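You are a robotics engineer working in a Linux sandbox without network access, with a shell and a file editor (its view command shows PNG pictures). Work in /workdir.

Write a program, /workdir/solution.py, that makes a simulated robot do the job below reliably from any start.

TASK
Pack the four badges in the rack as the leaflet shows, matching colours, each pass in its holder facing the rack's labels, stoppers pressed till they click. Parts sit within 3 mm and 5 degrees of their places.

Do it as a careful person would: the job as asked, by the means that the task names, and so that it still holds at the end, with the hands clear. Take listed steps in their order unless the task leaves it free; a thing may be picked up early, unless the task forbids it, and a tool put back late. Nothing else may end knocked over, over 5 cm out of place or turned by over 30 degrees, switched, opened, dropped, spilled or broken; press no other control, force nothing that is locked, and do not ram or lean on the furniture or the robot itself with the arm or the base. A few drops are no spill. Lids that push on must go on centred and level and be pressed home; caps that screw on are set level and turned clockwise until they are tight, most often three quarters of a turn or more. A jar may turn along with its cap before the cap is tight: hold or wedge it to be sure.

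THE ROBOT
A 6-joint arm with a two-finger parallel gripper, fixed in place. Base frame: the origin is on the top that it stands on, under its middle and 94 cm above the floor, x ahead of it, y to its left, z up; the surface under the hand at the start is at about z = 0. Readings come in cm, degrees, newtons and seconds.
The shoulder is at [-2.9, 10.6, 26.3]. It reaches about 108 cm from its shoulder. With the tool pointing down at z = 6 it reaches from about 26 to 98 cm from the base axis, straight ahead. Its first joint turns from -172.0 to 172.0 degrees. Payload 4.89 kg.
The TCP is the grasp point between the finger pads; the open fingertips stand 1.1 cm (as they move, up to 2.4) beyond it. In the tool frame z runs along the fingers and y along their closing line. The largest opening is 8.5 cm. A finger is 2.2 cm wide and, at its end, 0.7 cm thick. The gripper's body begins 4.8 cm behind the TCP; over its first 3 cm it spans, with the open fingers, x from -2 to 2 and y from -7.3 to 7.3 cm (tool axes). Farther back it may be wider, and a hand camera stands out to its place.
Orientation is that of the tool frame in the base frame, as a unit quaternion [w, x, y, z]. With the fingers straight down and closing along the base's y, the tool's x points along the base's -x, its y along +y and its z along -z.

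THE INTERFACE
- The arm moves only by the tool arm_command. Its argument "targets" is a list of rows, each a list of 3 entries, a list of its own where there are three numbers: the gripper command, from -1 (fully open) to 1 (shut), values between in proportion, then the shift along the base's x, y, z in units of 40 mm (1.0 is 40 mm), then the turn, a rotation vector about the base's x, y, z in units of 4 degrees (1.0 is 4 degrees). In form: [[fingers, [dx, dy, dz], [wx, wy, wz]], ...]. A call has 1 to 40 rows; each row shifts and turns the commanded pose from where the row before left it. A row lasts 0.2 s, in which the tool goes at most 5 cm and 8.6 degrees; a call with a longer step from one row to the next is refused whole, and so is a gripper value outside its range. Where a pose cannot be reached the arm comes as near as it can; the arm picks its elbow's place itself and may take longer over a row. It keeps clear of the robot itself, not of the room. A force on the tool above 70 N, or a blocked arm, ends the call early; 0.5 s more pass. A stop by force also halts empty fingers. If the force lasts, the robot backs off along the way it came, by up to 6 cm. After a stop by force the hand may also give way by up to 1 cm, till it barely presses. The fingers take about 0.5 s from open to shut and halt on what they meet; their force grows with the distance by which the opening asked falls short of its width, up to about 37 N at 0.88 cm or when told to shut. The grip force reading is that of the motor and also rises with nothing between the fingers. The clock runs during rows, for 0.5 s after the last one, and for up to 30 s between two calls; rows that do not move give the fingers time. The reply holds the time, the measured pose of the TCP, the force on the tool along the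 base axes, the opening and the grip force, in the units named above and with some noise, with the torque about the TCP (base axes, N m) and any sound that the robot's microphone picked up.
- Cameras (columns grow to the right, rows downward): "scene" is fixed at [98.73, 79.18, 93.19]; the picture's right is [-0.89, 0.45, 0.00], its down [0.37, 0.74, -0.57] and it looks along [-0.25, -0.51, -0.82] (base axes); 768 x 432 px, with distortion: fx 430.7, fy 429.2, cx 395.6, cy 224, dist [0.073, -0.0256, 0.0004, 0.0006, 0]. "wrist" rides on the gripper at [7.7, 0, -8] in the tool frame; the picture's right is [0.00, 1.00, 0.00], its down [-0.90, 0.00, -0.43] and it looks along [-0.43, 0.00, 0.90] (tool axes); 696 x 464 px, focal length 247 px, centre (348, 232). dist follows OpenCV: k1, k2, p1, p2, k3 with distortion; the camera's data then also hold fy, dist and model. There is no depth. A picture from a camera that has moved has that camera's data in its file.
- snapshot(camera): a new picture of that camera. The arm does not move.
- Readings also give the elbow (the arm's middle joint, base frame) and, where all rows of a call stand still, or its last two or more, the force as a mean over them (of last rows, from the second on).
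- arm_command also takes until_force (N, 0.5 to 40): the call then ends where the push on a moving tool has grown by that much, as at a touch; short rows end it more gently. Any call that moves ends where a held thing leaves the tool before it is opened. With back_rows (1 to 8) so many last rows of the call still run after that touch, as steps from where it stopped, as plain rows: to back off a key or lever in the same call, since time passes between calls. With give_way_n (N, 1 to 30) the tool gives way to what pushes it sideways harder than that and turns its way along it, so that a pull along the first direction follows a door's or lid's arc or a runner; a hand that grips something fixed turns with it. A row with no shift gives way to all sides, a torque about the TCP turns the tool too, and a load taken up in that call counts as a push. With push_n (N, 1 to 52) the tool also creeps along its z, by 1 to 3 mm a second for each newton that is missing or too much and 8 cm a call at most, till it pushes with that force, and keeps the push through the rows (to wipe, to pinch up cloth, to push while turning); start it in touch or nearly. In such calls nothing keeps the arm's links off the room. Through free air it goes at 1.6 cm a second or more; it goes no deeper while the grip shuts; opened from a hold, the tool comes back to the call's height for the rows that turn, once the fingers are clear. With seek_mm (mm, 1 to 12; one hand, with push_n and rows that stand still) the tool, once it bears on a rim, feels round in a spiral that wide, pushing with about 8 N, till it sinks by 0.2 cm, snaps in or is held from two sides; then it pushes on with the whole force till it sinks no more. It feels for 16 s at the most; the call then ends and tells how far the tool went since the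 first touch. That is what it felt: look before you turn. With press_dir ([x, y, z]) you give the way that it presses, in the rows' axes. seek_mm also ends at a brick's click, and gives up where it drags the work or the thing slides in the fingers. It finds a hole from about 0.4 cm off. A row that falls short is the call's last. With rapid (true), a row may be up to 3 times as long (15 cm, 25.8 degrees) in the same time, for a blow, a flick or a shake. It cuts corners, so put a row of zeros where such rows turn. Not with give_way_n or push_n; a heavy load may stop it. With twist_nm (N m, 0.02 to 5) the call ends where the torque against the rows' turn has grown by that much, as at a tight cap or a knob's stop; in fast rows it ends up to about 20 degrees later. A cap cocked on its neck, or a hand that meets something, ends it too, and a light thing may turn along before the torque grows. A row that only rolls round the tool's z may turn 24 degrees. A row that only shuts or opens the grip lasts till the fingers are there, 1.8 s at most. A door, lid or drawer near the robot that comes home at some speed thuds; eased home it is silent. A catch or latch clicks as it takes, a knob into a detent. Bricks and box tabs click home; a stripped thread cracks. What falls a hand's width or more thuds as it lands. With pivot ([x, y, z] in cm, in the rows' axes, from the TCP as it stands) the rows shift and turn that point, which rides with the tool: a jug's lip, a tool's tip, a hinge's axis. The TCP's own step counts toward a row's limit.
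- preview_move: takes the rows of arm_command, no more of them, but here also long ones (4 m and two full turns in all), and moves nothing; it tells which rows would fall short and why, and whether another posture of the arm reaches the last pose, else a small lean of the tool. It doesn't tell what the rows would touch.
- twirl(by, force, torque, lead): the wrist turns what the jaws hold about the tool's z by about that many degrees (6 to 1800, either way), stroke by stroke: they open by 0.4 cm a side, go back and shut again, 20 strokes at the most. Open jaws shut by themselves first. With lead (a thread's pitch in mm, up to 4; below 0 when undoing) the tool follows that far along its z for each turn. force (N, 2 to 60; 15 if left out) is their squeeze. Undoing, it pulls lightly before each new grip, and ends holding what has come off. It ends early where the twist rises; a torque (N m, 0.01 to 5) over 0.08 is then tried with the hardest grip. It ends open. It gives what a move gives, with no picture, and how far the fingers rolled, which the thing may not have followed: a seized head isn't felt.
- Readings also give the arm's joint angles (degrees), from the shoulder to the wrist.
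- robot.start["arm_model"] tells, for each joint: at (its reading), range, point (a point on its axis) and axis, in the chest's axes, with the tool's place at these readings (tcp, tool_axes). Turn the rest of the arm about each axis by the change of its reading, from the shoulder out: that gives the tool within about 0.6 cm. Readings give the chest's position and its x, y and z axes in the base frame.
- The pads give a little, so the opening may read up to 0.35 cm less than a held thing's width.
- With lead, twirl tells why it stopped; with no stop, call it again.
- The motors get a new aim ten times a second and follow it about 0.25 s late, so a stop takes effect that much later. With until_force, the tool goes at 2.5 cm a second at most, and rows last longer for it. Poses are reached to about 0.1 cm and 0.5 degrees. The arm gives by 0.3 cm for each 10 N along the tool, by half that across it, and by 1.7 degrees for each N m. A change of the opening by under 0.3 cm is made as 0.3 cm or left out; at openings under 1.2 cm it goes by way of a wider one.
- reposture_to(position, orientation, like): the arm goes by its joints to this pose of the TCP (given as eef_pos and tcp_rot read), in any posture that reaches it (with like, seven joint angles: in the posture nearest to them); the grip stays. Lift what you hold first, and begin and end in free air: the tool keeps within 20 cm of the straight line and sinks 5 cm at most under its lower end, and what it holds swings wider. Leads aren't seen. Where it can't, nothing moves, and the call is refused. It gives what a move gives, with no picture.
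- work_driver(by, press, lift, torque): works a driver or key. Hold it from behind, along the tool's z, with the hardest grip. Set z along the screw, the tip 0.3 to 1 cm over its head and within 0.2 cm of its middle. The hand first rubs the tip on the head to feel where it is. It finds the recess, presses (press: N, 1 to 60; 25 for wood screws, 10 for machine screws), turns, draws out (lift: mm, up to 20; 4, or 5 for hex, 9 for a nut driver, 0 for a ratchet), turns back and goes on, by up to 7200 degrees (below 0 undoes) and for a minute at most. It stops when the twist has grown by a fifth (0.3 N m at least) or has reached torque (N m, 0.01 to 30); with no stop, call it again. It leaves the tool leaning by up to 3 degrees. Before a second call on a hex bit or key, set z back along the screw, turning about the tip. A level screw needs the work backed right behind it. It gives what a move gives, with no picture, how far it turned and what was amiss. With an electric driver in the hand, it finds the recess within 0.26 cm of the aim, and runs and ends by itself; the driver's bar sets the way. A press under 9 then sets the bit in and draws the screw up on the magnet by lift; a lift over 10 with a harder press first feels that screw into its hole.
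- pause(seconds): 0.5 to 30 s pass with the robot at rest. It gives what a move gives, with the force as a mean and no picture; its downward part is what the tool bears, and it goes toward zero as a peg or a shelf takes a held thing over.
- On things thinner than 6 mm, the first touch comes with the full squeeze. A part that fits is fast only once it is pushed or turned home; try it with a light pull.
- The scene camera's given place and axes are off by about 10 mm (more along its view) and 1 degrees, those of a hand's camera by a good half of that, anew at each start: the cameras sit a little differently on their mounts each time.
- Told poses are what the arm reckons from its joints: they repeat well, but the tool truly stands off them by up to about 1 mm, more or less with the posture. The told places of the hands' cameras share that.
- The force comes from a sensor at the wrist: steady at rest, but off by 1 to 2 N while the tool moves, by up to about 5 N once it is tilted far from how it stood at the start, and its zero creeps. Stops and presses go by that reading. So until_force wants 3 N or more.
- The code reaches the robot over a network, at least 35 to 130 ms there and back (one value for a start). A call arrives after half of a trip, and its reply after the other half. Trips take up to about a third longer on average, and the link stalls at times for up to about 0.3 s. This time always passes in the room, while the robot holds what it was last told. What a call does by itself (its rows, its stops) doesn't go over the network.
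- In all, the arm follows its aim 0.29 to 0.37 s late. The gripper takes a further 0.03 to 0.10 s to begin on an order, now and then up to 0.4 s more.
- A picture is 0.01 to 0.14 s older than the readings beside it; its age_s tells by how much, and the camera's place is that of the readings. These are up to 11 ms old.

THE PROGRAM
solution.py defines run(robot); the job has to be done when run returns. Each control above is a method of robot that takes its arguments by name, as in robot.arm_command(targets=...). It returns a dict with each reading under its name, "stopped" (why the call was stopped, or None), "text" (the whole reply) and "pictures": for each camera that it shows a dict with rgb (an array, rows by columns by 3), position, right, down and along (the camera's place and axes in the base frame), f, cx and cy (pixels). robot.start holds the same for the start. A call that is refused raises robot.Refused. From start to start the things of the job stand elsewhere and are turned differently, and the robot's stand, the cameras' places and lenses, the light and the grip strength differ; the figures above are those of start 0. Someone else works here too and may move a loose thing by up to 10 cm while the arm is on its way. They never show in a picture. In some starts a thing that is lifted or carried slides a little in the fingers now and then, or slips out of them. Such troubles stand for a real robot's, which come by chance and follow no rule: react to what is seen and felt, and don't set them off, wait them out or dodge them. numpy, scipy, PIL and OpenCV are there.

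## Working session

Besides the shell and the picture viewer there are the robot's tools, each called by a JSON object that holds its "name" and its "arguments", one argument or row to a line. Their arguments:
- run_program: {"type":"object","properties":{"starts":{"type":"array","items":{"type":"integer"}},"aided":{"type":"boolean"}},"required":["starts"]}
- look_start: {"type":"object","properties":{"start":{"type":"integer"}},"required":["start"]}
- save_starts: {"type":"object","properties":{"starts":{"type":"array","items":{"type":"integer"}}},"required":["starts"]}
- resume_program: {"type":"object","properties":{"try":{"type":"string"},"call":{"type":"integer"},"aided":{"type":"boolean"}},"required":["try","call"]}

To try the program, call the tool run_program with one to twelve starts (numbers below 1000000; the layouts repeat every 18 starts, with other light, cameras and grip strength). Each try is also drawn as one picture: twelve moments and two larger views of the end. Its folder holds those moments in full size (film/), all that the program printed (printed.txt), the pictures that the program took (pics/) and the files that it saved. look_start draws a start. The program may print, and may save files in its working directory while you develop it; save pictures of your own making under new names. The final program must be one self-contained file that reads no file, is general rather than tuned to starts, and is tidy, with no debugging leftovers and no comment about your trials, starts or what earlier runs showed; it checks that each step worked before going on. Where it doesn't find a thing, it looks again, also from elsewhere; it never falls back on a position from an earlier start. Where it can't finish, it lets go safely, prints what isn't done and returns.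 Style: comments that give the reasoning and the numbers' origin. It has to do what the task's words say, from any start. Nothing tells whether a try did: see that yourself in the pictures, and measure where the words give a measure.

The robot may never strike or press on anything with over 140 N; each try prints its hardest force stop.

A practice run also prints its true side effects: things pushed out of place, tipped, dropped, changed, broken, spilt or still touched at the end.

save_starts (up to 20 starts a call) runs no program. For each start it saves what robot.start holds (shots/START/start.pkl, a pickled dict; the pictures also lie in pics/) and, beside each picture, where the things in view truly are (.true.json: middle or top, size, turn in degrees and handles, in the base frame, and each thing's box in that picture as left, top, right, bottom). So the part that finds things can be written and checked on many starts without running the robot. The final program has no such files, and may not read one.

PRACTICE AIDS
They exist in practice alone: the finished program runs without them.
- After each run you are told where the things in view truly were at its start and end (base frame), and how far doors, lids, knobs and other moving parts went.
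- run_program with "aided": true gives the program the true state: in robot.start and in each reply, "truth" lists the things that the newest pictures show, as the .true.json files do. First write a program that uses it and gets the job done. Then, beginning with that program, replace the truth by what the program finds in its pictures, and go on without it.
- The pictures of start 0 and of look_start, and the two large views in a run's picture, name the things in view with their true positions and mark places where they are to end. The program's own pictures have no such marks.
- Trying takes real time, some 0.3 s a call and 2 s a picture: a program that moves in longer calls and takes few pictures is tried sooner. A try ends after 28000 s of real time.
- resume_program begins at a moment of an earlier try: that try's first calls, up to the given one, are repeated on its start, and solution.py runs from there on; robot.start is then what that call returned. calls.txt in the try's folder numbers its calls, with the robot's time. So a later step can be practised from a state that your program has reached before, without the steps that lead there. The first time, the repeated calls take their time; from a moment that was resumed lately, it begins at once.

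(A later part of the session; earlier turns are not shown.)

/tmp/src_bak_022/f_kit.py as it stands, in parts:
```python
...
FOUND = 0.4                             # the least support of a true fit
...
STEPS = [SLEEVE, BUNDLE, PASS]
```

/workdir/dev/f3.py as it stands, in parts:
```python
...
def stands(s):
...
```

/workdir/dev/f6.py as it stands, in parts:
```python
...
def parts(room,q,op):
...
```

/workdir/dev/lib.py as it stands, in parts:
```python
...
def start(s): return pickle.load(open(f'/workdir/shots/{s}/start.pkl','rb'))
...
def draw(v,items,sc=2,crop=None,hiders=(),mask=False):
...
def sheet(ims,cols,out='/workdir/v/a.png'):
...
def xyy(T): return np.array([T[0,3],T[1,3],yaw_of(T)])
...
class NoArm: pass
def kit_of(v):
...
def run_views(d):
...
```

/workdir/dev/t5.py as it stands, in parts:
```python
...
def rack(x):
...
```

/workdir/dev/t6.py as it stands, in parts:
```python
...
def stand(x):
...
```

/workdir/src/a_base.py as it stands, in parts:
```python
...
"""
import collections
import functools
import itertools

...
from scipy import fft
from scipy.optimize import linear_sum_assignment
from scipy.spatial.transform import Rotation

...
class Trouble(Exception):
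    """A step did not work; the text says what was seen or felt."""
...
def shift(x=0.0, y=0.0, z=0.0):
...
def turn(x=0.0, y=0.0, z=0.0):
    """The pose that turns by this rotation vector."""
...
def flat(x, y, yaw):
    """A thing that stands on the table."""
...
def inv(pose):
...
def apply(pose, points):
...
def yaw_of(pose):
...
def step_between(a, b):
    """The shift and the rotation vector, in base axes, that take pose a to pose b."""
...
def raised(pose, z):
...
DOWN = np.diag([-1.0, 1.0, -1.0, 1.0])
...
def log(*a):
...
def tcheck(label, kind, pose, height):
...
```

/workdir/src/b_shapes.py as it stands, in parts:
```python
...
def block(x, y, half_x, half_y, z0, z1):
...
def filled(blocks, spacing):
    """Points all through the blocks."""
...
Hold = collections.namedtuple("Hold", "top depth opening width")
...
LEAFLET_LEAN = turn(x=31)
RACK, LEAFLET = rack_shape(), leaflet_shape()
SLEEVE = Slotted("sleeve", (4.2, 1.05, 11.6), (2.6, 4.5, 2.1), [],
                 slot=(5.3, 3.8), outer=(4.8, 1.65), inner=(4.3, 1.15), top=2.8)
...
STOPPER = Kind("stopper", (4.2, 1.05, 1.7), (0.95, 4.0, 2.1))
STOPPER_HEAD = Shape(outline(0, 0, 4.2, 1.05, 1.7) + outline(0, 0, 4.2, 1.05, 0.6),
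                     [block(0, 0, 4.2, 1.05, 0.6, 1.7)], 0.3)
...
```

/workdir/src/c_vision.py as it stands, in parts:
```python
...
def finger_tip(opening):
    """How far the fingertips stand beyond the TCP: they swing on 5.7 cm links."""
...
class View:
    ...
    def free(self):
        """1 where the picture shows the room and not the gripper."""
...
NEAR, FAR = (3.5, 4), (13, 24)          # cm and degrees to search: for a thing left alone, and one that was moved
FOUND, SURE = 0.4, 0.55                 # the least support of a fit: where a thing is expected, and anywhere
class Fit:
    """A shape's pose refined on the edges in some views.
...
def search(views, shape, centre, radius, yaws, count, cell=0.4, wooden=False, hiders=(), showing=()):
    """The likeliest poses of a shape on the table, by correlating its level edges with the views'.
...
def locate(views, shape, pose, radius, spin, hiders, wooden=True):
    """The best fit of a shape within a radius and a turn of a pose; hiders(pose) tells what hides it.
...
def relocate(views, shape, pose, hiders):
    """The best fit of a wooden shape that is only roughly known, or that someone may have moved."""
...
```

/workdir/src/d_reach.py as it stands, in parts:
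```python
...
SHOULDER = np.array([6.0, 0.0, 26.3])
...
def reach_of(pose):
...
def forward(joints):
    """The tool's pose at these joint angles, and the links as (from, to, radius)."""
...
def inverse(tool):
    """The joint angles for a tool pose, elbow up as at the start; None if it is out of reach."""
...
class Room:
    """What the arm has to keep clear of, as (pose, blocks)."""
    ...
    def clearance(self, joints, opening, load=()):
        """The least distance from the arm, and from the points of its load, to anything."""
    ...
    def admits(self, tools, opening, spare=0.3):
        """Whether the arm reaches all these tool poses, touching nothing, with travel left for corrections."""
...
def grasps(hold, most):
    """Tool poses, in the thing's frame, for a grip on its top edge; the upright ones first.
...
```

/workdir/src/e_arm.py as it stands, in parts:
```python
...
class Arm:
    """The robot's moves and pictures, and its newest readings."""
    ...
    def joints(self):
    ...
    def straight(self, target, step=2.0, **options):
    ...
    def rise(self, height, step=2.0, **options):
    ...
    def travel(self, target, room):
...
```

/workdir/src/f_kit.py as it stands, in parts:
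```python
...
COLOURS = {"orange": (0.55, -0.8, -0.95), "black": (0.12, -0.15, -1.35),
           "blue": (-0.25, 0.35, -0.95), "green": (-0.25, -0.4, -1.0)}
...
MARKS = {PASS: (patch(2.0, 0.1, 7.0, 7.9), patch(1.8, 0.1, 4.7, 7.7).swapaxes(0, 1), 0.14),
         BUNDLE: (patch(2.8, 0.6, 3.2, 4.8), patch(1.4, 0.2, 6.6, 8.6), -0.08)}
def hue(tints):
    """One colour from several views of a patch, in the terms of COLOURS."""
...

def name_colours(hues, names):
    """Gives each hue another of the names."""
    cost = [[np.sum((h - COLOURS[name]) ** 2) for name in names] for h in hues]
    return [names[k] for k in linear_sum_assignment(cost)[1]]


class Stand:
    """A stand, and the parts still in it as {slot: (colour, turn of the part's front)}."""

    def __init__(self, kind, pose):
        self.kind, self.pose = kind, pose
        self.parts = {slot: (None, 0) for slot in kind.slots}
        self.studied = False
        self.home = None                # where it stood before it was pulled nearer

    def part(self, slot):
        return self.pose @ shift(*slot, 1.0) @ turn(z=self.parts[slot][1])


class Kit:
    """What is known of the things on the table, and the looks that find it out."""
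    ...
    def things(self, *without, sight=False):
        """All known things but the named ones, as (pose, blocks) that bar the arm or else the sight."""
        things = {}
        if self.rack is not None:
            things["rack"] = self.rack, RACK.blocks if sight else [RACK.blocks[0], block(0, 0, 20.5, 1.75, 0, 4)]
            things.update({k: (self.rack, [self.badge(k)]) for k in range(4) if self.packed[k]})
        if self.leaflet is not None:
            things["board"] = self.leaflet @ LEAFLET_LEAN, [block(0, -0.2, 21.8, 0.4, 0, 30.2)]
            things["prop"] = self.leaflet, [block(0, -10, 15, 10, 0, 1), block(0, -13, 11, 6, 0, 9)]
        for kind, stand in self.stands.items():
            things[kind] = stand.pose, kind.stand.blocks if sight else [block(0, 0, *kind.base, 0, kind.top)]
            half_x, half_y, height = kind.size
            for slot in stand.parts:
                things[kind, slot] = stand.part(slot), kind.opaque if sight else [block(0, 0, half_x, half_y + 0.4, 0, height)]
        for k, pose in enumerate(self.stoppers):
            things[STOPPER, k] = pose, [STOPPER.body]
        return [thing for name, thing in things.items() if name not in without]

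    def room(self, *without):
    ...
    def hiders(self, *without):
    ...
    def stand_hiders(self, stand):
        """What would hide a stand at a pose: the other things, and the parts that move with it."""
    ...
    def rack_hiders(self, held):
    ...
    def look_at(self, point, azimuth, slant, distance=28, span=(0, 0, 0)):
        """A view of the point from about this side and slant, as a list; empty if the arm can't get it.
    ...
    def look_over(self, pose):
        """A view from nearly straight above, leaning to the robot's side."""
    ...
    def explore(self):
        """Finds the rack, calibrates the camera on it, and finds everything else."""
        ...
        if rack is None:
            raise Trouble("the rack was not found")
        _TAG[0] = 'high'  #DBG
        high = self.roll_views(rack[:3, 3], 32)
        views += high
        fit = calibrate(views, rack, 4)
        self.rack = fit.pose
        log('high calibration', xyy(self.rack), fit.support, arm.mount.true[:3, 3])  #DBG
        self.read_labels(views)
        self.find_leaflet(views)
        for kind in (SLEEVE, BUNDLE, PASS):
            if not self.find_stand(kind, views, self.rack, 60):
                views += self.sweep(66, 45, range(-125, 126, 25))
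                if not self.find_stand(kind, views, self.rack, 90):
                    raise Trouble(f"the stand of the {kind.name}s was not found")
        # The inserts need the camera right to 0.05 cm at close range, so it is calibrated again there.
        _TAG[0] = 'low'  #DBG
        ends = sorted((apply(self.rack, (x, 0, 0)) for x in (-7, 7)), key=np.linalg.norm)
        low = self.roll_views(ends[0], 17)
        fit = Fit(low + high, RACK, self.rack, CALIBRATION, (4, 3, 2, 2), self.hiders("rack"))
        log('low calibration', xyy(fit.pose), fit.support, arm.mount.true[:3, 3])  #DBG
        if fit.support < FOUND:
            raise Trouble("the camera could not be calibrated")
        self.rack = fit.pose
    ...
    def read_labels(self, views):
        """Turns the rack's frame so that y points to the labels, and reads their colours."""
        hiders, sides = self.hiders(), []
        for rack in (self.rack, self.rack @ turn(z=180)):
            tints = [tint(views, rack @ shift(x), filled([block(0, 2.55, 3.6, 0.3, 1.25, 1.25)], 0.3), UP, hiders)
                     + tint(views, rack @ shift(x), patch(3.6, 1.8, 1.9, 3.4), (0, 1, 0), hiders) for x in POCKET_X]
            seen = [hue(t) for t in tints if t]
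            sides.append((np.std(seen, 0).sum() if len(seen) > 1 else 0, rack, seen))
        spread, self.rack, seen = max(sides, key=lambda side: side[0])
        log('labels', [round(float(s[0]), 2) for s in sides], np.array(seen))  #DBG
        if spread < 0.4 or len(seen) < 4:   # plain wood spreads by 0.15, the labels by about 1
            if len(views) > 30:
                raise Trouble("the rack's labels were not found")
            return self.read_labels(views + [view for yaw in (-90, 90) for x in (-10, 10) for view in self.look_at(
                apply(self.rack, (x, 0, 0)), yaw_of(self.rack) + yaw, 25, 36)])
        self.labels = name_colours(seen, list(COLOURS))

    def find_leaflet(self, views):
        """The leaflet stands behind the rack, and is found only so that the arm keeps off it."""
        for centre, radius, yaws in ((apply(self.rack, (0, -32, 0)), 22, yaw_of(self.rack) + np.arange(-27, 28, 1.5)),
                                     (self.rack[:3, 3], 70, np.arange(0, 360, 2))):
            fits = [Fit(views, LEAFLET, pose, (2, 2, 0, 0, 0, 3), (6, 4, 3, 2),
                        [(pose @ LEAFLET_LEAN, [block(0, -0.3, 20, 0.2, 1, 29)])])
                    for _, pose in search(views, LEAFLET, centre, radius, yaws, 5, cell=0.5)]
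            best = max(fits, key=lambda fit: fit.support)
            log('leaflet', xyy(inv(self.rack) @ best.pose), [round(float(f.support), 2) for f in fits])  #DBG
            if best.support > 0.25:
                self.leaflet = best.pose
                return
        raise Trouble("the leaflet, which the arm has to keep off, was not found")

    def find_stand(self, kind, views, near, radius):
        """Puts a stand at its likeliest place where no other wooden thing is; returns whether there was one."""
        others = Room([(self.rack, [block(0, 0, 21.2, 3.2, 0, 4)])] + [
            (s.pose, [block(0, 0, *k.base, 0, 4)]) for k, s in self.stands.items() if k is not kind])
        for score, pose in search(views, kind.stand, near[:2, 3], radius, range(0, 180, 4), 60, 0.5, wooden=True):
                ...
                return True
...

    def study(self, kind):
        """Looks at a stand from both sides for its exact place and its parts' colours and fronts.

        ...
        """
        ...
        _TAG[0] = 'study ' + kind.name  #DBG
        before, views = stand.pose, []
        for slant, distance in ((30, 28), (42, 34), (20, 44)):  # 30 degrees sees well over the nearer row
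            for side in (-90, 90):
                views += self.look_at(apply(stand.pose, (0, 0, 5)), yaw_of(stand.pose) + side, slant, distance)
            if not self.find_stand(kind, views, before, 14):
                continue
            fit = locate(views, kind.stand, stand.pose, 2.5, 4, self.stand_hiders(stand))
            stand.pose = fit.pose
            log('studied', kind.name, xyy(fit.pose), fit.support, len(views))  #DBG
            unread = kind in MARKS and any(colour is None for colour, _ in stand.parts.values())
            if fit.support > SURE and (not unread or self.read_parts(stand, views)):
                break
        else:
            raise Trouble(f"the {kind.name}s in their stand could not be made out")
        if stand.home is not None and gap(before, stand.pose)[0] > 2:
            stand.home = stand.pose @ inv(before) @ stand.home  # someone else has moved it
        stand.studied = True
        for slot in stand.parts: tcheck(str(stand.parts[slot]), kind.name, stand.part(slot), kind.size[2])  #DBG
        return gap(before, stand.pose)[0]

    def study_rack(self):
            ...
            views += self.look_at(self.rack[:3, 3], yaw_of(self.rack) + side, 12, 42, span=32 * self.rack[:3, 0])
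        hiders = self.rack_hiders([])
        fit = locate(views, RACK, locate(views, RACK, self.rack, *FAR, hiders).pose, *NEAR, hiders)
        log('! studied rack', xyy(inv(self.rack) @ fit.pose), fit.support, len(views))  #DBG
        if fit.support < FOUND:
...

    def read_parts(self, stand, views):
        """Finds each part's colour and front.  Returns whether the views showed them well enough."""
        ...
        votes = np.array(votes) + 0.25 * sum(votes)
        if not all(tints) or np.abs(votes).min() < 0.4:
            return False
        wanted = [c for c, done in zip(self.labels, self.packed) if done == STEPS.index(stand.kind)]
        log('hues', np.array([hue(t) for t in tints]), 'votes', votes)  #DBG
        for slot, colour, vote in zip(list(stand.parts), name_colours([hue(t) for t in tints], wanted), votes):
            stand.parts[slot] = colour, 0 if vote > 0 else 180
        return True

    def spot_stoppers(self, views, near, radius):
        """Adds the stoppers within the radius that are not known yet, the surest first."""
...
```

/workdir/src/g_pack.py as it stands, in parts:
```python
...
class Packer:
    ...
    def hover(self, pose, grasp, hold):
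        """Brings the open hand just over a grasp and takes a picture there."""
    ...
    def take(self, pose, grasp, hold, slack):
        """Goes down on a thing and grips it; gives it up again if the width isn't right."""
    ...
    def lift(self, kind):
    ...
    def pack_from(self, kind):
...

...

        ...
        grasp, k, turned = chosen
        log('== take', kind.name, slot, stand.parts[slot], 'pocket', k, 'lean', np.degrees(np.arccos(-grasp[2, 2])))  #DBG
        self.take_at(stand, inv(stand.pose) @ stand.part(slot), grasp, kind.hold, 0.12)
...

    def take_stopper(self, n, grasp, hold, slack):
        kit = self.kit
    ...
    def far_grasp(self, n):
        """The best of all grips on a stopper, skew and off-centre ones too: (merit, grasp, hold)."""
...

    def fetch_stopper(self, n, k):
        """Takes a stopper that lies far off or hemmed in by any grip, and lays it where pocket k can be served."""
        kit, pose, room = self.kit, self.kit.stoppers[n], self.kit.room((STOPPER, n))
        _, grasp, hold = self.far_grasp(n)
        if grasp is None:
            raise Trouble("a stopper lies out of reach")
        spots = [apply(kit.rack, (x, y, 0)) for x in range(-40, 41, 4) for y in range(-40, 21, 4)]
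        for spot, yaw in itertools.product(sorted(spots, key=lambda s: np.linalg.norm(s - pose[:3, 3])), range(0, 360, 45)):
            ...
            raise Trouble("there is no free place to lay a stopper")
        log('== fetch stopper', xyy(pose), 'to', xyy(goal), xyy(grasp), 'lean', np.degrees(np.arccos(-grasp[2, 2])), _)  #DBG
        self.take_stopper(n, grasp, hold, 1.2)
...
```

```bash
cd /workdir; python - <<'E'
p='src/f_kit.py'; s=open(p).read()
a=s.index('def name_colours'); b=s.index('class Stand:')
s=s[:a]+'''def name_colours(hues, names):
    """Gives each hue another of the names; None unless one way of doing so is clearly the best."""
    ways = sorted((np.sum(np.subtract(hues, [COLOURS[name] for name in way]) ** 2), way)
                  for way in itertools.permutations(names))
    # Swapping even the two closest of the four colours adds over 0.5.
    return ways[0][1] if len(ways) == 1 or ways[1][0] - ways[0][0] > 0.3 else None


'''+s[b:]
s=s.replace('''        if spread < 0.4 or len(seen) < 4:   # plain wood spreads by 0.15, the labels by about 1
            if len(views) > 30:
                raise Trouble("the rack's labels were not found")
            return self.read_labels(views + [view for yaw in (-90, 90) for x in (-10, 10) for view in self.look_at(
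                apply(self.rack, (x, 0, 0)), yaw_of(self.rack) + yaw, 25, 36)])
        self.labels = name_colours(seen, list(COLOURS))
''','''        # Plain wood spreads by 0.15, the labels by about 1.
        self.labels = name_colours(seen, COLOURS) if spread > 0.4 and len(seen) == 4 else None
        return bool(self.labels)
''')
s=s.replace('''        """Turns the rack's frame so that y points to the labels, and reads their colours."""''','''        """Turns the rack's frame so that y points to the labels; returns whether their colours were clear."""''')
s=s.replace('''        self.read_labels(views)
        self.find_leaflet(views)
''','''        self.find_leaflet(views)
        if not self.read_labels(views):
            for side, x in itertools.product((-90, 90), (-10, 10)):
                views += self.look_at(apply(self.rack, (x, 0, 0)), yaw_of(self.rack) + side, 20, 40)
            if not self.read_labels(views):
                raise Trouble("the rack's labels could not be read")
''')
a=s.index('    def find_leaflet'); b=s.index('    def find_stand')
s=s[:a]+'''    def find_leaflet(self, views):
        """The leaflet faces the rack from one side, and is found only so that the arm keeps off it."""
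        beside = [(apply(self.rack, (0, -32 * side, 0)), 22, yaw_of(self.rack) + 90 - 90 * side + np.arange(-27, 28, 1.5))
                  for side in (1, -1)]
        for regions in (beside, [(self.rack[:3, 3], 70, np.arange(0, 360, 2))]):
            fits = [Fit(views, LEAFLET, pose, (2, 2, 0, 0, 0, 3), (6, 4, 3, 2),
                        [(pose @ LEAFLET_LEAN, [block(0, -0.3, 20, 0.2, 1, 29)])])
                    for region in regions for _, pose in search(views, LEAFLET, *region, 5, cell=0.5)]
            best = max(fits, key=lambda fit: fit.support * sum(len(match.points) for match in fit.matches))
            log('leaflet', xyy(inv(self.rack) @ best.pose), [round(float(f.support), 2) for f in fits])  #DBG
            if best.support > 0.25:
                self.leaflet = best.pose
                return
        raise Trouble("the leaflet, which the arm has to keep off, was not found")

'''+s[b:]
a=s.index('        before, views = stand.pose, []'); b=s.index('        if stand.home is not None and gap')
s=s[:a]+'''        before, views = stand.pose, []
        # 30 degrees sees well over the nearer row.  One view alone can't tell the slots' edges apart.
        for sides, slant, distance in (((-90, 90), 30, 28), ((-90, 90), 12, 34), ((-130, -50, 50, 130), 38, 34)):
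            for side in sides:
                views += self.look_at(apply(stand.pose, (0, 0, 5)), yaw_of(stand.pose) + side, slant, distance,
                                      span=9 * stand.pose[:3, 0])
            if len(views) < 2:
                continue
            fit = relocate(views, kind.stand, stand.pose, self.stand_hiders(stand))
            if fit.support < SURE and self.find_stand(kind, views, before, 20):
                fit = locate(views, kind.stand, stand.pose, *NEAR, self.stand_hiders(stand))
            stand.pose = fit.pose if fit.support > FOUND else before
            log('studied', kind.name, xyy(fit.pose), fit.support, len(views))  #DBG
            unread = kind in MARKS and any(colour is None for colour, _ in stand.parts.values())
            if fit.support > SURE and (not unread or self.read_parts(stand, views)):
                break
        else:
            raise Trouble(f"the {kind.name}s in their stand could not be made out")
'''+s[b:]
s=s.replace('''        hiders = self.rack_hiders([])
        fit = locate(views, RACK, locate(views, RACK, self.rack, *FAR, hiders).pose, *NEAR, hiders)
''','''        fit = relocate(views, RACK, self.rack, self.rack_hiders([]))
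''')
s=s.replace('''        if not all(tints) or np.abs(votes).min() < 0.4:
            return False
        wanted = [c for c, done in zip(self.labels, self.packed) if done == STEPS.index(stand.kind)]
        log('hues', np.array([hue(t) for t in tints]), 'votes', votes)  #DBG
        for slot, colour, vote in zip(list(stand.parts), name_colours([hue(t) for t in tints], wanted), votes):
''','''        wanted = [c for c, done in zip(self.labels, self.packed) if done == STEPS.index(stand.kind)]
        colours = all(tints) and name_colours([hue(t) for t in tints], wanted)
        log('hues', np.array([hue(t) for t in tints if t]), colours, 'votes', votes)  #DBG
        if not colours or np.abs(votes).min() < 0.4:
            return False
        for slot, colour, vote in zip(list(stand.parts), colours, votes):
''')
open(p,'w').write(s)
p='src/a_base.py'; s=open(p).read()
s=s.replace('from scipy.optimize import linear_sum_assignment\n','')
open(p,'w').write(s)
E
grep -n -A22 "== fetch" runs/028_start3/log.txt | cut -c1-220 | grep -v lag
cd dev; cat > u5.py <<'E'
from lib import *
V=run_views('028_start3'); i=[i for i,v in enumerate(V) if v.tag=='hover'][-1]; k=kit_of(V[i]); print(i,[xyy(p) for p in k.stoppers],xyy(k.leaflet))
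pose=k.stoppers[0]; room=k.room((STOPPER,0)); free=Room([])
for skew in (0,-8,-15,-22,-30,8,15):
  for x in (0,-2,2):
    o=[]
    for g in grasps(STOPPER.hold,70):
        t=pose@shift(x)@turn(z=skew)@g; q=inverse(t)
        if q is not None and free.clearance(q,4)>0: o.append('L%d e%d c%.1f'%(round(np.degrees(np.arccos(-g[2,2]))),q[2],k.room((STOPPER,0),'prop').clearance(q,4)))
    if o: print(skew,x,*o[::2],sep=' | ')
sheet([draw(V[i],[(STOPPER_HEAD,pose)],sc=1.3),draw(V[i+1],[(STOPPER_HEAD,pose)],sc=1.3)],2)
E
python u5.py
```

```text
832:== fetch stopper [83.37, -66.84, 0.99] to [63.02, -36.01, 90.99] [-4.84, 0.78, -30.0] lean 40.0 -0.72
833-  cmd 2  768.9 [75.07, -14.84, 19.17] F [0.5, 0.3, 0.0] [-0.05, 0.07, -0.01] w 6.36 0.1  
835-  cmd 20  773.8 [78.48, -66.24, 7.25] F [0.3, 4.1, 1.7] [-0.32, 0.2, -0.3] w 6.36 0.0  
837-look 81 hover [78.44, -66.26, 7.28]
838-stopper check [0.04, 0.14, -0.5] 0.67
839-TRUE to take sleeve stopper off [-0.01, -0.1, 0.05] yaw 0.5 tilt 0 [0.0, 1.7]
840-  cmd 2  775.3 [78.57, -65.97, 6.68] F [0.8, 4.0, 1.3] [-0.34, 0.22, -0.31] w 6.36 0.1  
842-  cmd 13 {'until_force': 5} 778.8 [78.58, -65.99, 3.23] F [0.7, 4.4, 1.9] [-0.34, 0.26, -0.34] w 6.36 0.0  
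844-  cmd 2  780.4 [78.58, -65.98, 3.23] F [0.7, 4.6, 1.6] [-0.39, 0.23, -0.36] w 0.0 31.6  
846-  cmd 2  781.9 [78.58, -65.98, 3.22] F [1.0, 4.5, 1.9] [-0.36, 0.29, -0.37] w 6.36 0.0  
848-  cmd 3  783.4 [78.58, -65.96, 7.21] F [1.0, 4.0, 1.2] [-0.35, 0.24, -0.35] w 6.36 0.2  
850-  cmd 7  785.6 [74.01, -62.59, 22.78] F [1.0, 1.6, 1.2] [-0.16, 0.19, -0.09] w 6.36 0.0  
852-look 82 hover [73.98, -62.67, 22.84]
853-  stopper? [84.45, -67.15, 12.25] 0.93 1.0 [-0.04, 0.06, 0.18]
854-  stopper? [84.02, -80.7, -0.03] 0.51 0.43 [-0.04, -0.01, -0.36]
82 [] [ 43.25 -14.88 -88.28]Traceback (most recent call last):
  File "/workdir/dev/u5.py", line 3, in <module>
    pose=k.stoppers[0]; room=k.room((STOPPER,0)); free=Room([])
         ~~~~~~~~~~^^^
IndexError: list index out of range
```

View /workdir/v/a.png

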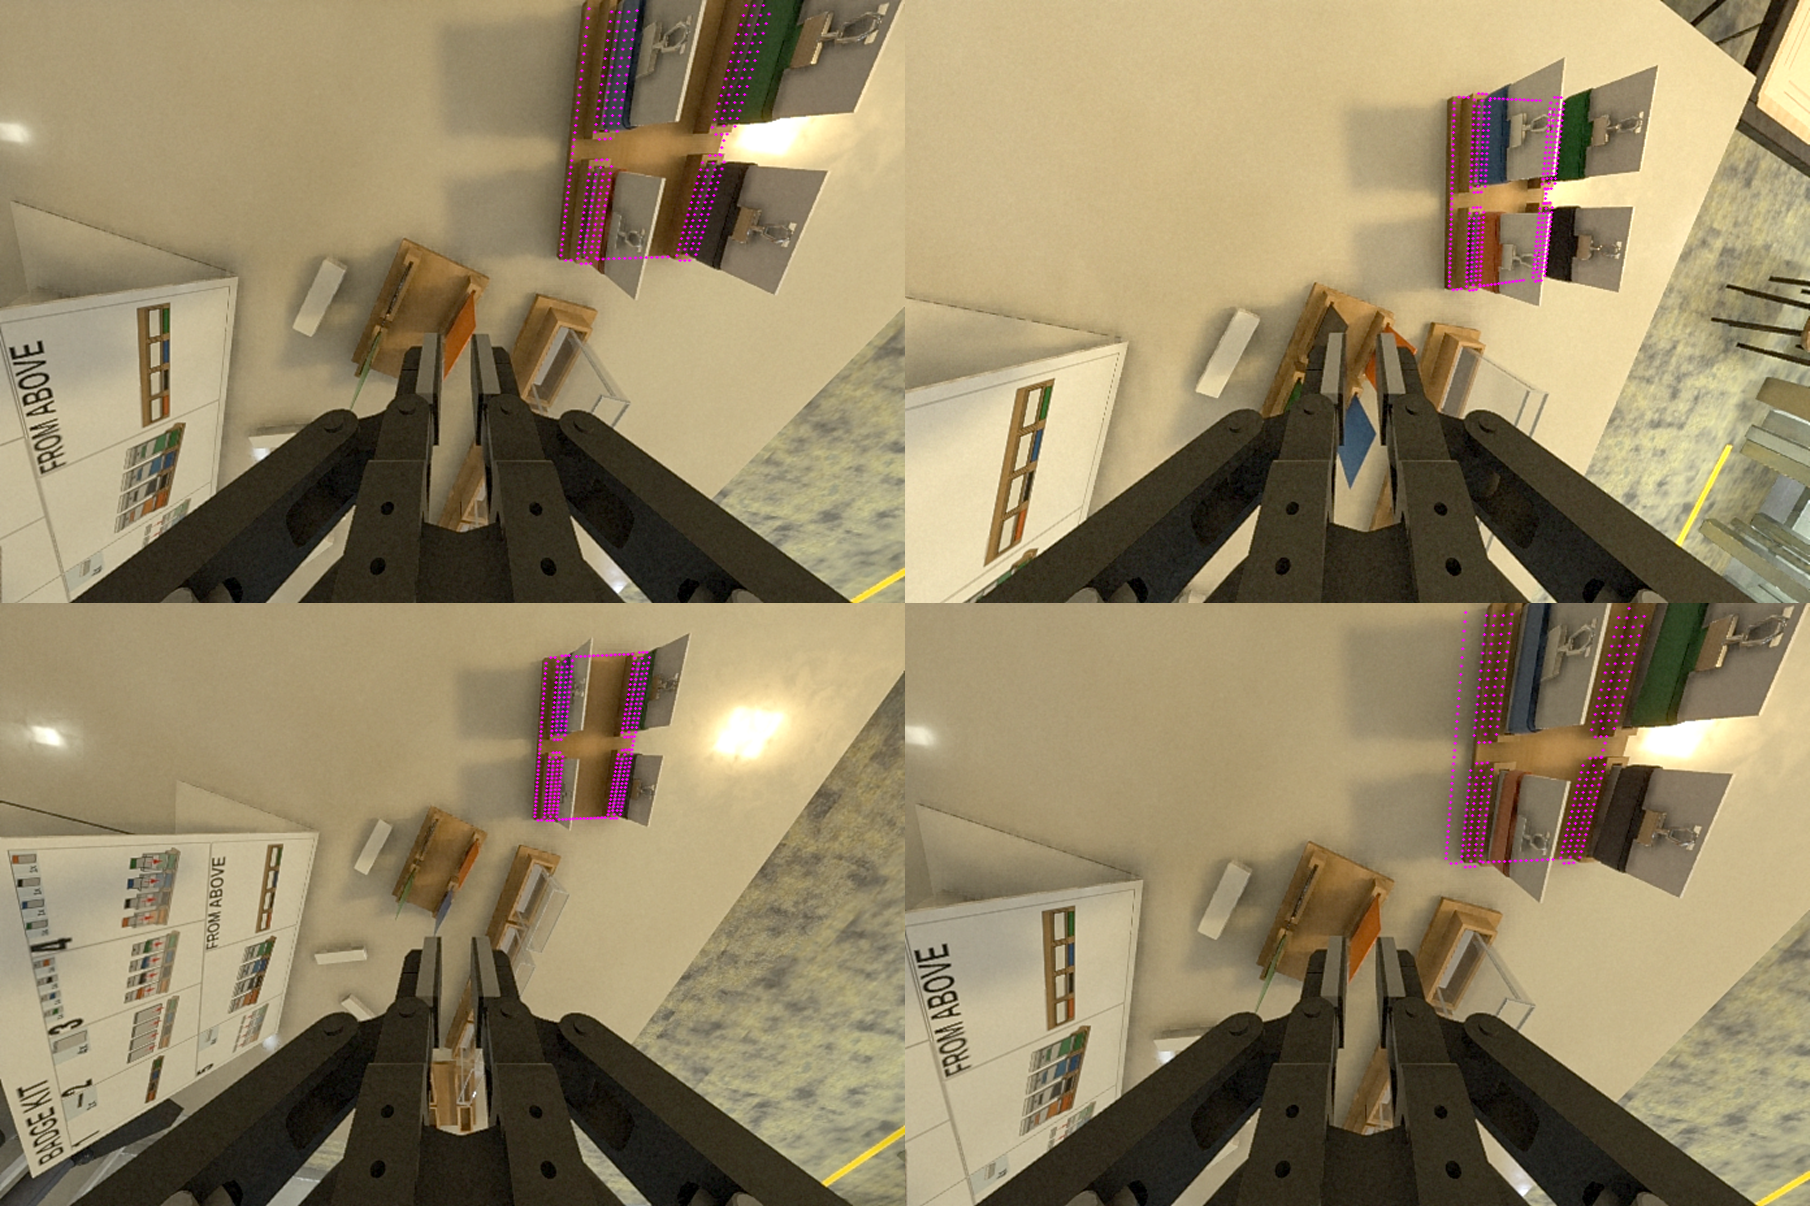

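```bash
cd /workdir/dev; sed -i "s/=='hover'\]\[-1\]/=='hover'][-2]/; s/sc=1.3/sc=1/g" u5.py; python u5.py
```

```text
81 [array([ 83.37, -66.84,   0.99])] [ 43.25 -14.88 -88.28]
0 | 0 | L35 e9 c-4.5 | L40 e19 c-3.6 | L45 e23 c-3.4 | L50 e26 c-3.6 | L60 e25 c-5.5
0 | -2 | L30 e14 c-3.6 | L35 e23 c-2.6 | L40 e28 c-2.2 | L45 e31 c-2.7 | L50 e33 c-2.4 | L60 e32 c-3.7
0 | 2 | L45 e11 c-5.0 | L50 e15 c-5.0 | L60 e13 c-5.4
-8 | 0 | L30 e9 c-4.4 | L35 e21 c-3.0 | L40 e27 c-2.6 | L45 e31 c-2.7 | L50 e33 c-2.8 | L60 e32 c-4.1
-8 | -2 | L25 e11 c-3.7 | L30 e23 c-2.4 | L35 e30 c-1.9 | L40 e34 c-1.6 | L45 e37 c-2.7 | L50 e39 c-1.9 | L60 e38 c-3.1
-8 | 2 | L40 e17 c-3.9 | L45 e23 c-3.7 | L50 e25 c-3.8 | L60 e24 c-5.0
-15 | 0 | L30 e18 c-3.3 | L35 e26 c-2.5 | L40 e32 c-2.1 | L45 e35 c-2.7 | L50 e37 c-2.4 | L60 e37 c-3.5
-15 | -2 | L25 e18 c-2.9 | L30 e28 c-1.9 | L35 e34 c-1.5 | L40 e38 c-1.5 | L45 e41 c-2.7 | L50 e43 c-1.6 | L60 e42 c-2.7
-15 | 2 | L35 e16 c-3.9 | L40 e24 c-3.3 | L45 e28 c-3.1 | L50 e31 c-3.2 | L60 e30 c-4.4
-22 | 0 | L30 e22 c-2.8 | L35 e30 c-2.1 | L40 e35 c-1.9 | L45 e38 c-2.7 | L50 e40 c-2.1 | L60 e40 c-3.1
-22 | -2 | L25 e22 c-2.5 | L30 e31 c-1.6 | L35 e37 c-1.2 | L40 e41 c-1.5 | L45 e44 c-2.7 | L50 e46 c-1.4 | L60 e46 c-2.4
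-22 | 2 | L35 e21 c-3.4 | L40 e28 c-2.9 | L45 e32 c-2.8 | L50 e34 c-2.9 | L60 e34 c-3.9
-30 | 0 | L25 e12 c-3.9 | L30 e25 c-2.5 | L35 e32 c-1.9 | L40 e37 c-1.7 | L45 e41 c-2.7 | L50 e43 c-1.9 | L60 e43 c-2.9
-30 | -2 | L25 e24 c-2.2 | L30 e33 c-1.4 | L35 e39 c-1.0 | L40 e43 c-1.5 | L45 e46 c-2.7 | L50 e48 c-1.3 | L60 e48 c-2.3
-30 | 2 | L30 e12 c-4.2 | L35 e24 c-3.1 | L40 e30 c-2.6 | L45 e34 c-2.6 | L50 e37 c-2.7 | L60 e37 c-3.6
8 | 0 | L45 e8 c-5.4 | L50 e13 c-5.5 | L60 e12 c-6.1
8 | -2 | L35 e9 c-4.5 | L40 e17 c-3.6 | L45 e22 c-3.4 | L50 e24 c-3.5 | L60 e24 c-5.1
15 | -2 | L50 e8 c-5.5 | L60 e10 c-5.4
```

```bash
cd /workdir; cat build.py; cat > dev/x3.py <<'E'
def run(robot):
    arm=Arm(robot); kit=Kit(arm); kit.leaflet=flat(43.25,-14.88,-88.28); room=kit.room()
    arm.rise(25,step=4)
    q=np.array([-47.,45,25,70,90,0]); arm.travel(forward(q)[0],room)
    for s in np.arange(50,80,0.5):
        q[1]=s; q[3]=s+25; c=room.clearance(q,8.5)
        if c>1.5: continue
        ok=arm.straight(forward(q)[0],1.0,rest=2)
        print(s,round(c,2),arm.joints[:3],step_between(arm.aim,arm.pose)[0].round(2),arm.reply['wrist_force'],arm.reply['stopped'],arm.reply.get('heard'))
        if not ok or c<-3.2: break
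    arm.rise(15)
E
python - <<'E'
import sys; sys.path.insert(0,'dev')
from lib import *
k=Kit(NoArm()); k.leaflet=flat(43.25,-14.88,-88.28); r=k.room(); pose=flat(83.37,-66.84,1)
for g in grasps(STOPPER.hold,40):
    q=inverse(pose@shift(-2)@turn(z=-15)@g)
    if q is not None:
        print(q,[round(float((r.distance(np.linspace(a,b,60))-rad).min()),1) for a,b,rad in forward(q)[1]])
E
python build.py dbg dev/x3.py
```

```text
import glob,re,sys
def build(debug=True,extra=''):
    t=''.join(open(f).read() for f in sorted(glob.glob('/workdir/src/*.py')))
    if not debug:
        t=re.sub(r'(?ms)^[ \t]*#DBG\{\n.*?^[ \t]*#DBG\}\n','',t)
        t=''.join(l for l in t.splitlines(True) if '#DBG' not in l)
    return t+extra
if __name__=='__main__':
    extra=open(sys.argv[2]).read() if len(sys.argv)>2 else ''
    open('/workdir/solution.py','w').write(build(sys.argv[1]!='final',extra))
[-53.34  84.31  18.31 122.46  74.46 -36.61] [-3.0, 0.5, 1.4, 17.9, 17.3, 9.1]
[-53.34  84.31  18.31 122.46  74.46 143.39] [-3.0, 0.5, 1.4, 17.9, 17.3, 9.1]
[-54.19  80.82  28.18 132.81  71.18 -36.18] [-1.9, 2.2, 3.2, 16.3, 15.5, 8.7]
[-54.19  80.82  28.18 132.81  71.18 143.82] [-1.9, 2.2, 3.2, 16.3, 15.5, 8.7]
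[-55.02  79.21  34.49 141.54  67.89 -35.47] [-1.5, 3.1, 3.6, 14.5, 13.6, 8.1]
[-55.02  79.21  34.49 141.54  67.89 144.53] [-1.5, 3.1, 3.6, 14.5, 13.6, 8.1]
[-55.84  78.66  38.86 149.53  64.61 -34.44] [-1.3, 3.3, 3.3, 12.5, 11.5, 7.5]
[-55.84  78.66  38.86 149.53  64.61 145.56] [-1.3, 3.3, 3.3, 12.5, 11.5, 7.5]
```

```bash
cd /workdir; sed -i 's/-47\./-55./; s/np.arange(50,80,0.5)/np.arange(60,88,0.5)/; s/45,25,70/45,15,60/; s/s+25/s+15/; s/c>1.5/c>0.7/' dev/x3.py; sed -i 's/q\[3\]=s+15/q[3]=s+15+50/; s/45,15,60/45,15,110/' dev/x3.py; python build.py dbg dev/x3.py
```

```text
(no output)
```

{"name": "run_program", "arguments": {
  "starts": [3],
  "aided": true
}}

```text
start 3: the program ran to its end; ended at 47 s after 26 calls; force stops 0; side effects: pack leaflet is still touched; picture: runs/029_start3/film.png
truly, at the start (base frame, cm): clear badge sleeve middle [68.7, -61.6, 6.8], turned 106.0 degrees; orange lanyard bundle middle [64.1, 8.4, 6.2], turned 91.0 degrees; visitor pass middle [65.6, -2.4, 5.3], turned 87.0 degrees; clear badge sleeve middle [65.8, -51.4, 6.8], turned 106.0 degrees; black lanyard bundle middle [72.5, 8.6, 6.2], turned 91.0 degrees; staff pass middle [59.6, -2.1, 5.3], turned 87.0 degrees; clear badge sleeve middle [61.4, -63.7, 6.8], turned 106.0 degrees; blue lanyard bundle middle [63.8, 18.0, 6.2], turned 91.0 degrees; contractor pass middle [65.2, -10.0, 5.3], turned 87.0 degrees; clear badge sleeve middle [58.4, -53.5, 6.8], turned 106.0 degrees; green lanyard bundle middle [72.2, 18.2, 6.2], turned 91.0 degrees; press pass middle [59.5, -9.7, 5.3], turned 87.0 degrees; sleeve stopper middle [64.0, -33.9, 0.9], turned 0.0 degrees; sleeve stopper middle [50.5, -12.5, 0.9], turned -29.0 degrees; sleeve stopper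 middle [52.1, -21.5, 0.9], turned -59.0 degrees; sleeve stopper middle [83.4, -66.8, 0.9], turned -179.0 degrees
truly, at the end (base frame, cm): clear badge sleeve middle [68.7, -61.6, 6.8], turned 106.0 degrees; orange lanyard bundle middle [64.1, 8.4, 6.2], turned 91.0 degrees; visitor pass middle [65.6, -2.4, 5.3], turned 87.0 degrees; clear badge sleeve middle [65.8, -51.4, 6.8], turned 106.0 degrees; black lanyard bundle middle [72.5, 8.6, 6.2], turned 91.0 degrees; staff pass middle [59.6, -2.1, 5.3], turned 87.0 degrees; clear badge sleeve middle [61.4, -63.7, 6.8], turned 106.0 degrees; blue lanyard bundle middle [63.8, 18.0, 6.2], turned 91.0 degrees; contractor pass middle [65.2, -10.0, 5.3], turned 87.0 degrees; clear badge sleeve middle [58.4, -53.5, 6.8], turned 106.0 degrees; green lanyard bundle middle [72.2, 18.2, 6.2], turned 91.0 degrees; press pass middle [59.5, -9.7, 5.3], turned 87.0 degrees; sleeve stopper middle [64.0, -33.9, 0.9], turned 0.0 degrees; sleeve stopper middle [50.5, -12.5, 0.9], turned -29.0 degrees; sleeve stopper middle [52.1, -21.5, 0.9], turned -59.0 degrees; sleeve stopper middle [83.4, -66.8, 0.9], turned -179.0 degrees
70.0 0.69 [-54.9  70.1  14.8] [ 0.07  0.03 -0.01] [0.7, 5.0, 3.2] None None
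70.5 0.59 [-54.9  70.4  15.2] [ 0.02  0.06 -0.01] [0.4, 4.7, 2.6] None None
71.0 0.49 [-55.   71.2  14.7] [ 0.02 -0.01  0.01] [0.3, 4.2, 3.5] None None
71.5 0.4 [-55.   71.8  14.4] [ 0.05 -0.01  0.01] [0.1, 4.7, 3.3] None None
72.0 0.3 [-54.9  72.1  14.8] [0.03 0.02 0.02] [0.7, 4.0, 3.2] None None
72.5 0.19 [-55.   72.5  15.1] [-0.04 -0.02 -0.01] [0.4, 4.7, 3.7] None None
73.0 0.07 [-55.   72.9  15.1] [-0.03  0.   -0.01] [0.6, 4.8, 3.2] None None
73.5 -0.04 [-55.   73.7  14.6] [ 0.01 -0.01  0.01] [0.6, 4.2, 3.2] None None
74.0 -0.15 [-55.   74.1  14.8] [-0.   -0.01 -0.01] [0.8, 3.7, 2.8] None None
74.5 -0.26 [-55.   74.7  14.6] [ 0.02 -0.01  0.03] [0.8, 4.3, 2.8] None None
75.0 -0.38 [-55.   75.2  14.7] [ 0.03 -0.02 -0.03] [0.3, 4.4, 3.2] None None
75.5 -0.49 [-55.   75.6  14.7] [ 0.01 -0.02  0.04] [0.8, 4.5, 2.9] None None
76.0 -0.6 [-55.   76.2  14.6] [0.07 0.   0.1 ] [0.7, 5.1, 3.3] None None
76.5 -0.71 [-55.   76.7  14.4] [ 0.06 -0.03  0.18] [0.4, 3.9, 3.6] None None
77.0 -0.84 [-55.   76.9  15.1] [0.02 0.05 0.14] [0.2, 4.4, 3.6] None None
77.5 -0.98 [-54.9  77.5  14.7] [0.05 0.02 0.2 ] [0.3, 4.3, 3.7] None None
78.0 -1.12 [-54.9  78.1  14.4] [0.06 0.   0.3 ] [0.3, 5.0, 3.3] None None
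78.5 -1.26 [-55.   78.3  15. ] [0.02 0.04 0.35] [0.4, 4.1, 3.6] None None
79.0 -1.4 [-55.   78.9  14.9] [0.03 0.   0.27] [0.3, 4.3, 3.0] None None
79.5 -1.54 [-54.9  79.5  14.7] [0.06 0.   0.36] [0.8, 4.3, 3.4] None None
80.0 -1.68 [-54.9  79.8  15. ] [0.02 0.03 0.47] [0.8, 4.4, 3.4] None None
80.5 -1.82 [-55.   80.1  15.2] [0.02 0.05 0.48] [0.5, 4.7, 3.4] None None
81.0 -1.96 [-54.9  80.3  14.6] [0. 0. 0.] [0.7, 4.6, 3.0] stopped in row 2: the arm was blocked (upper arm on something outside); the commanded pose is now the measured one None
```

```bash
cd /workdir; python - <<'E'
p='src/f_kit.py'; s=open(p).read()
s=s.replace('[block(0, -0.2, 21.8, 0.4, 0, 30.2)]','[block(0, -0.25, 21.8, 0.25, 0, 29.9)]')
open(p,'w').write(s)
p='src/g_pack.py'; s=open(p).read()
a=s.index('    def take_stopper('); b=s.index('    def fetch_stopper')
s=s[:a]+'''    @contextlib.contextmanager
    def at_stopper(self, n, grasp, hold):
        """Hovers over a stopper and gives its exact pose; if the work on it fails, looks where it went."""
        kit = self.kit
        view = self.hover(kit.stoppers[n], grasp, hold)
        pose = kit.stoppers.pop(n)
        fit = locate([view], STOPPER_HEAD, pose, 1.5, 10, lambda _: kit.hiders(), wooden=False)
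        log('stopper check', xyy(inv(pose) @ fit.pose), fit.support)  #DBG
        try:
            if fit.support < FOUND:
                raise Trouble("a stopper is not where it was")
            tcheck('to take', 'stopper', fit.pose, 1.7)  #DBG
            yield fit.pose
        except Trouble:
            if not self.arm.held:
                kit.spot_stoppers(kit.look_over(pose), pose, 14)
            raise

    def take_stopper(self, n, grasp, hold, slack):
        with self.at_stopper(n, grasp, hold) as pose:
            self.take(pose, grasp, hold, slack)
            self.lift(STOPPER)

    def roomiest(self, n, options):
        """Of (cost, grasp, hold) for a stopper, the (grasp, hold) that best keeps the arm clear; or None."""
        pose, room, merits = self.kit.stoppers[n], self.kit.room((STOPPER, n)), []
        for cost, grasp, hold in options:
            if room.admits([pose @ grasp, raised(pose @ grasp, 6)], hold.opening, 0.05):
                merits.append((min(room.clearance(inverse(pose @ grasp), hold.opening), 0.75) - cost, (grasp, hold)))
        log('roomiest', len(merits), max([m[0] for m in merits], default=0))  #DBG
        return max(merits, key=lambda merit: merit[0], default=(0, None))[1]

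    def drag_stopper(self, n):
        """Draws a stopper that no grip reaches nearer, with the shut fingertips pressing on its near end."""
        arm, kit, pose = self.arm, self.kit, self.kit.stoppers[n]
        end = min((shift(x, 0, STOPPER.hold.top) for x in (-3.4, 3.4)), key=lambda end: reach_of(pose @ end))
        inward = (SHOULDER - apply(pose @ end, (0, 0, 0))) * (1, 1, 0)
        outward = np.degrees(np.arctan2(-inward[1], -inward[0])) - yaw_of(pose)
        hold = Hold(STOPPER.hold.top, 0, 0, 0)
        # The hand leans away from the robot, so the lower finger's outer edge is what touches.
        touches = [(abs(skew) / 400, end @ turn(z=outward + skew) @ turn(y=-lean) @ turn(z=90 * side) @ DOWN
                    @ shift(0, -0.7 * side, -finger_tip(0)), hold)
                   for skew in range(-30, 31, 10) for lean in range(20, 56, 5) for side in (-1, 1)]
        grasp, _ = self.roomiest(n, touches) or (None, None)
        room = kit.room((STOPPER, n))
        for length in (6, 4, 2) if grasp is not None else ():
            way = shift(*inward * length / np.linalg.norm(inward))
            if (room.admits([way @ pose @ grasp], 0, 0.05)
                    and room.distance(apply(way @ pose, filled([block(0, 0, 4.2, 1.05, 1, 1)], 1))).min() > 0.9):
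                break
        else:
            raise Trouble("a stopper lies out of reach")
        log('== drag stopper', xyy(pose), length, 'lean', np.degrees(np.arccos(-grasp[2, 2])))  #DBG
        with self.at_stopper(n, grasp, hold) as pose:
            arm.straight(raised(pose @ grasp, 1))
            if not arm.straight(raised(pose @ grasp, -0.5), step=0.1, until_force=4):
                arm.straight(way @ arm.aim, step=0.3, until_force=15)
            arm.rise(4)
        kit.spot_stoppers(kit.look_over(pose), pose, 10)

'''+s[b:]
s=s.replace('''        _, grasp, hold = self.far_grasp(n)
        if grasp is None:
            raise Trouble("a stopper lies out of reach")
''','''        # Farther off its middle than 2 cm, a skew grip would squeeze it out of the fingers.
        chosen = self.roomiest(n, (
            (abs(skew) / 400 + abs(x) / 40 + (1 + grasp[2, 2]) / 3, shift(x) @ turn(z=skew) @ grasp,
             STOPPER.hold._replace(opening=4.0 + abs(skew) / 13))
            for x in (0, -2, 2) for skew in range(-30, 31, 15) for grasp in grasps(STOPPER.hold, 55)))
        if not chosen:
            return self.drag_stopper(n)
        grasp, hold = chosen
''').replace("np.degrees(np.arccos(-grasp[2, 2])), _)  #DBG","np.degrees(np.arccos(-grasp[2, 2])))  #DBG")
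open(p,'w').write(s)
p='src/a_base.py'; s=open(p).read()
s=s.replace('import collections\n','import collections\nimport contextlib\n')
open(p,'w').write(s)
E
cd dev; cat > u6.py <<'E'
from lib import *
k=Kit(NoArm()); k.leaflet=flat(43.25,-14.88,-88.28); r=k.room()
print([round(r.clearance([-55,s,15,s+65,90,0],8.5),2) for s in (74,75,75.5,76)])
for side in (-1,1):
    T=turn(y=-40)@turn(z=90*side)@DOWN@shift(0,-0.7*side,-finger_tip(0)); print(apply(T,[(0,y,finger_tip(0)) for y in (-.7,.7)]),T[:3,2])
V=run_views('028_start3'); k=kit_of(V[81]); P=Packer.__new__(Packer); P.kit=k; P.arm=None
import lib; lib.log=print
try: P.fetch_stopper(0,0)
except AttributeError as e: print(e)
E
python u6.py
```

```text
[np.float64(0.16), np.float64(-0.07), np.float64(-0.18), np.float64(-0.3)]
[[0.   0.   0.  ]
 [1.07 0.   0.9 ]] [ 0.64  0.   -0.77]
[[ 1.07 -0.    0.9 ]
 [ 0.    0.    0.  ]] [ 0.64  0.   -0.77]
roomiest 0 0
roomiest 0 0Traceback (most recent call last):
  File "/workdir/dev/u6.py", line 8, in <module>
    try: P.fetch_stopper(0,0)
         ~~~~~~~~~~~~~~~^^^^^
  File "sol", line 1547, in fetch_stopper
  File "sol", line 1529, in drag_stopper
lib.Trouble: a stopper lies out of reach
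```

```bash
cd /workdir/dev; cat > u7.py <<'E'
from lib import *
V=run_views('028_start3'); k=kit_of(V[81]); pose=k.stoppers[0]; room=k.room((STOPPER,0)); o=[]
for x in (-3.4,-3.7):
 o=[]
 for skew in range(-50,31,10):
  for lean in range(20,61,5):
   for side in (-1,1):
    T=pose@shift(x,0,1.7)@turn(z=-42+skew)@turn(y=-lean)@turn(z=90*side)@DOWN@shift(0,-0.7*side,-finger_tip(0)); q=inverse(T)
    if q is not None: o.append((round(room.clearance(q,0),2),round(k.room((STOPPER,0),SLEEVE).clearance(q,0),2),skew,lean,side,q.round(1)))
 for r in sorted(o,key=lambda r:-r[0])[:5]: print(x,*r)
print(start(3)['arm_model'])
E
python u7.py | cut -c1-1500
```

```text
-3.4 -0.24 -0.24 10 40 -1 [-53.5  75.6  46.  159.3  75.7  72.4]
-3.4 -0.24 -0.24 10 40 1 [ -53.5   75.6   46.   159.3   75.7 -107.6]
-3.4 -0.27 -0.27 0 40 -1 [-51.6  75.5  46.5 161.5  83.2  81.8]
-3.4 -0.27 -0.27 0 40 1 [-51.6  75.5  46.5 161.5  83.2 -98.2]
-3.4 -0.31 -0.31 10 45 -1 [-54.   75.9  49.  167.5  74.   73.3]
-3.7 -0.15 -0.15 10 40 -1 [-53.7  75.2  46.8 159.7  75.6  72.2]
-3.7 -0.15 -0.15 10 40 1 [ -53.7   75.2   46.8  159.7   75.6 -107.8]
-3.7 -0.19 -0.19 0 40 -1 [-51.8  75.1  47.3 162.   83.1  81.7]
-3.7 -0.19 -0.19 0 40 1 [-51.8  75.1  47.3 162.   83.1 -98.3]
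-3.7 -0.24 -0.24 10 35 -1 [-53.2  75.5  42.6 151.1  77.5  71.5]
{'at': [-47.24, 12.46, 0.0, 93.3, 105.72, 89.97, -47.29], 'range': [[-170.0, 170.0], [-95.0, 112.0], [0.0, 0.0], [2.0, 164.0], [-66.0, 273.0], [-170.0, 170.0], [-175.0, 175.0]], 'point': [[6.0, 0.0, 0.0], [16.13, 9.37, 0.0], [16.13, 9.37, 0.0], [12.74, -6.26, 41.5], [38.36, -33.95, 30.86], [47.68, -25.33, 30.86], [54.47, -32.66, 20.85]], 'axis': [[0.0, 0.0, 1.0], [0.7342, 0.679, 0.0], [0.0, 0.0, 0.0], [0.7342, 0.679, 0.0], [-0.7342, -0.679, 0.0], [-0.679, 0.7342, 0.0006], [-0.0001, 0.0008, -1.0]], 'slides': [False, False, False, False, False, False, False], 'tcp': [54.47, -32.65, 6.65], 'tool_axes': [[-1.0, -0.0009, 0.0001], [-0.0009, 1.0, 0.0008], [-0.0001, 0.0008, -1.0]]}
```

```bash
cd /workdir; python - <<'E'
p='src/g_pack.py'; s=open(p).read()
s=s.replace('def roomiest(self, n, options):','def roomiest(self, n, options, spare):').replace('hold.opening, 0.05):\n                merits','hold.opening, spare):\n                merits')
s=s.replace('for x in (-3.4, 3.4))','for x in (-3.9, 3.9))').replace('''        grasp, _ = self.roomiest(n, touches) or (None, None)
''','''        spare = -0.25                   # as a last resort, it uses up what the arm's model has in hand
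        grasp, _ = self.roomiest(n, touches, spare) or (None, None)
''').replace('room.admits([way @ pose @ grasp], 0, 0.05)','room.admits([way @ pose @ grasp], 0, spare)').replace('for grasp in grasps(STOPPER.hold, 55)))','for grasp in grasps(STOPPER.hold, 55)), 0.05)')
open(p,'w').write(s)
E
cat > dev/x3.py <<'E'
def run(robot):
    packer=Packer(robot); _P[0]=packer; kit=packer.kit; kit.explore()
    n=max(range(len(kit.stoppers)),key=lambda n:reach_of(kit.stoppers[n]))
    for kind in kit.stands: kit.study(kind)
    kit.stands[SLEEVE].parts={}
    packer.fetch_stopper(n,0)
E
grep -n "arm_command\|snapshot" runs/028_start3/calls.txt | awk 'NR>0' | tail -42 | head -12 | cut -c1-150; cd dev; python u6.py | tail -3
```

```text
325:325 714.1 s snapshot
326:326 720.0 s arm_command
327:327 724.2 s arm_command
328:328 728.1 s arm_command
329:329 729.5 s arm_command
330:330 730.9 s arm_command
331:331 731.0 s snapshot
332:332 732.2 s arm_command
333:333 737.7 s arm_command
334:334 737.8 s snapshot
335:335 739.1 s arm_command
336:336 742.5 s arm_command
roomiest 16 -0.11407533736659356
== drag stopper [ 83.37 -66.84   0.99] 6 lean 40.00000000000001
'NoneType' object has no attribute 'grip'
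```

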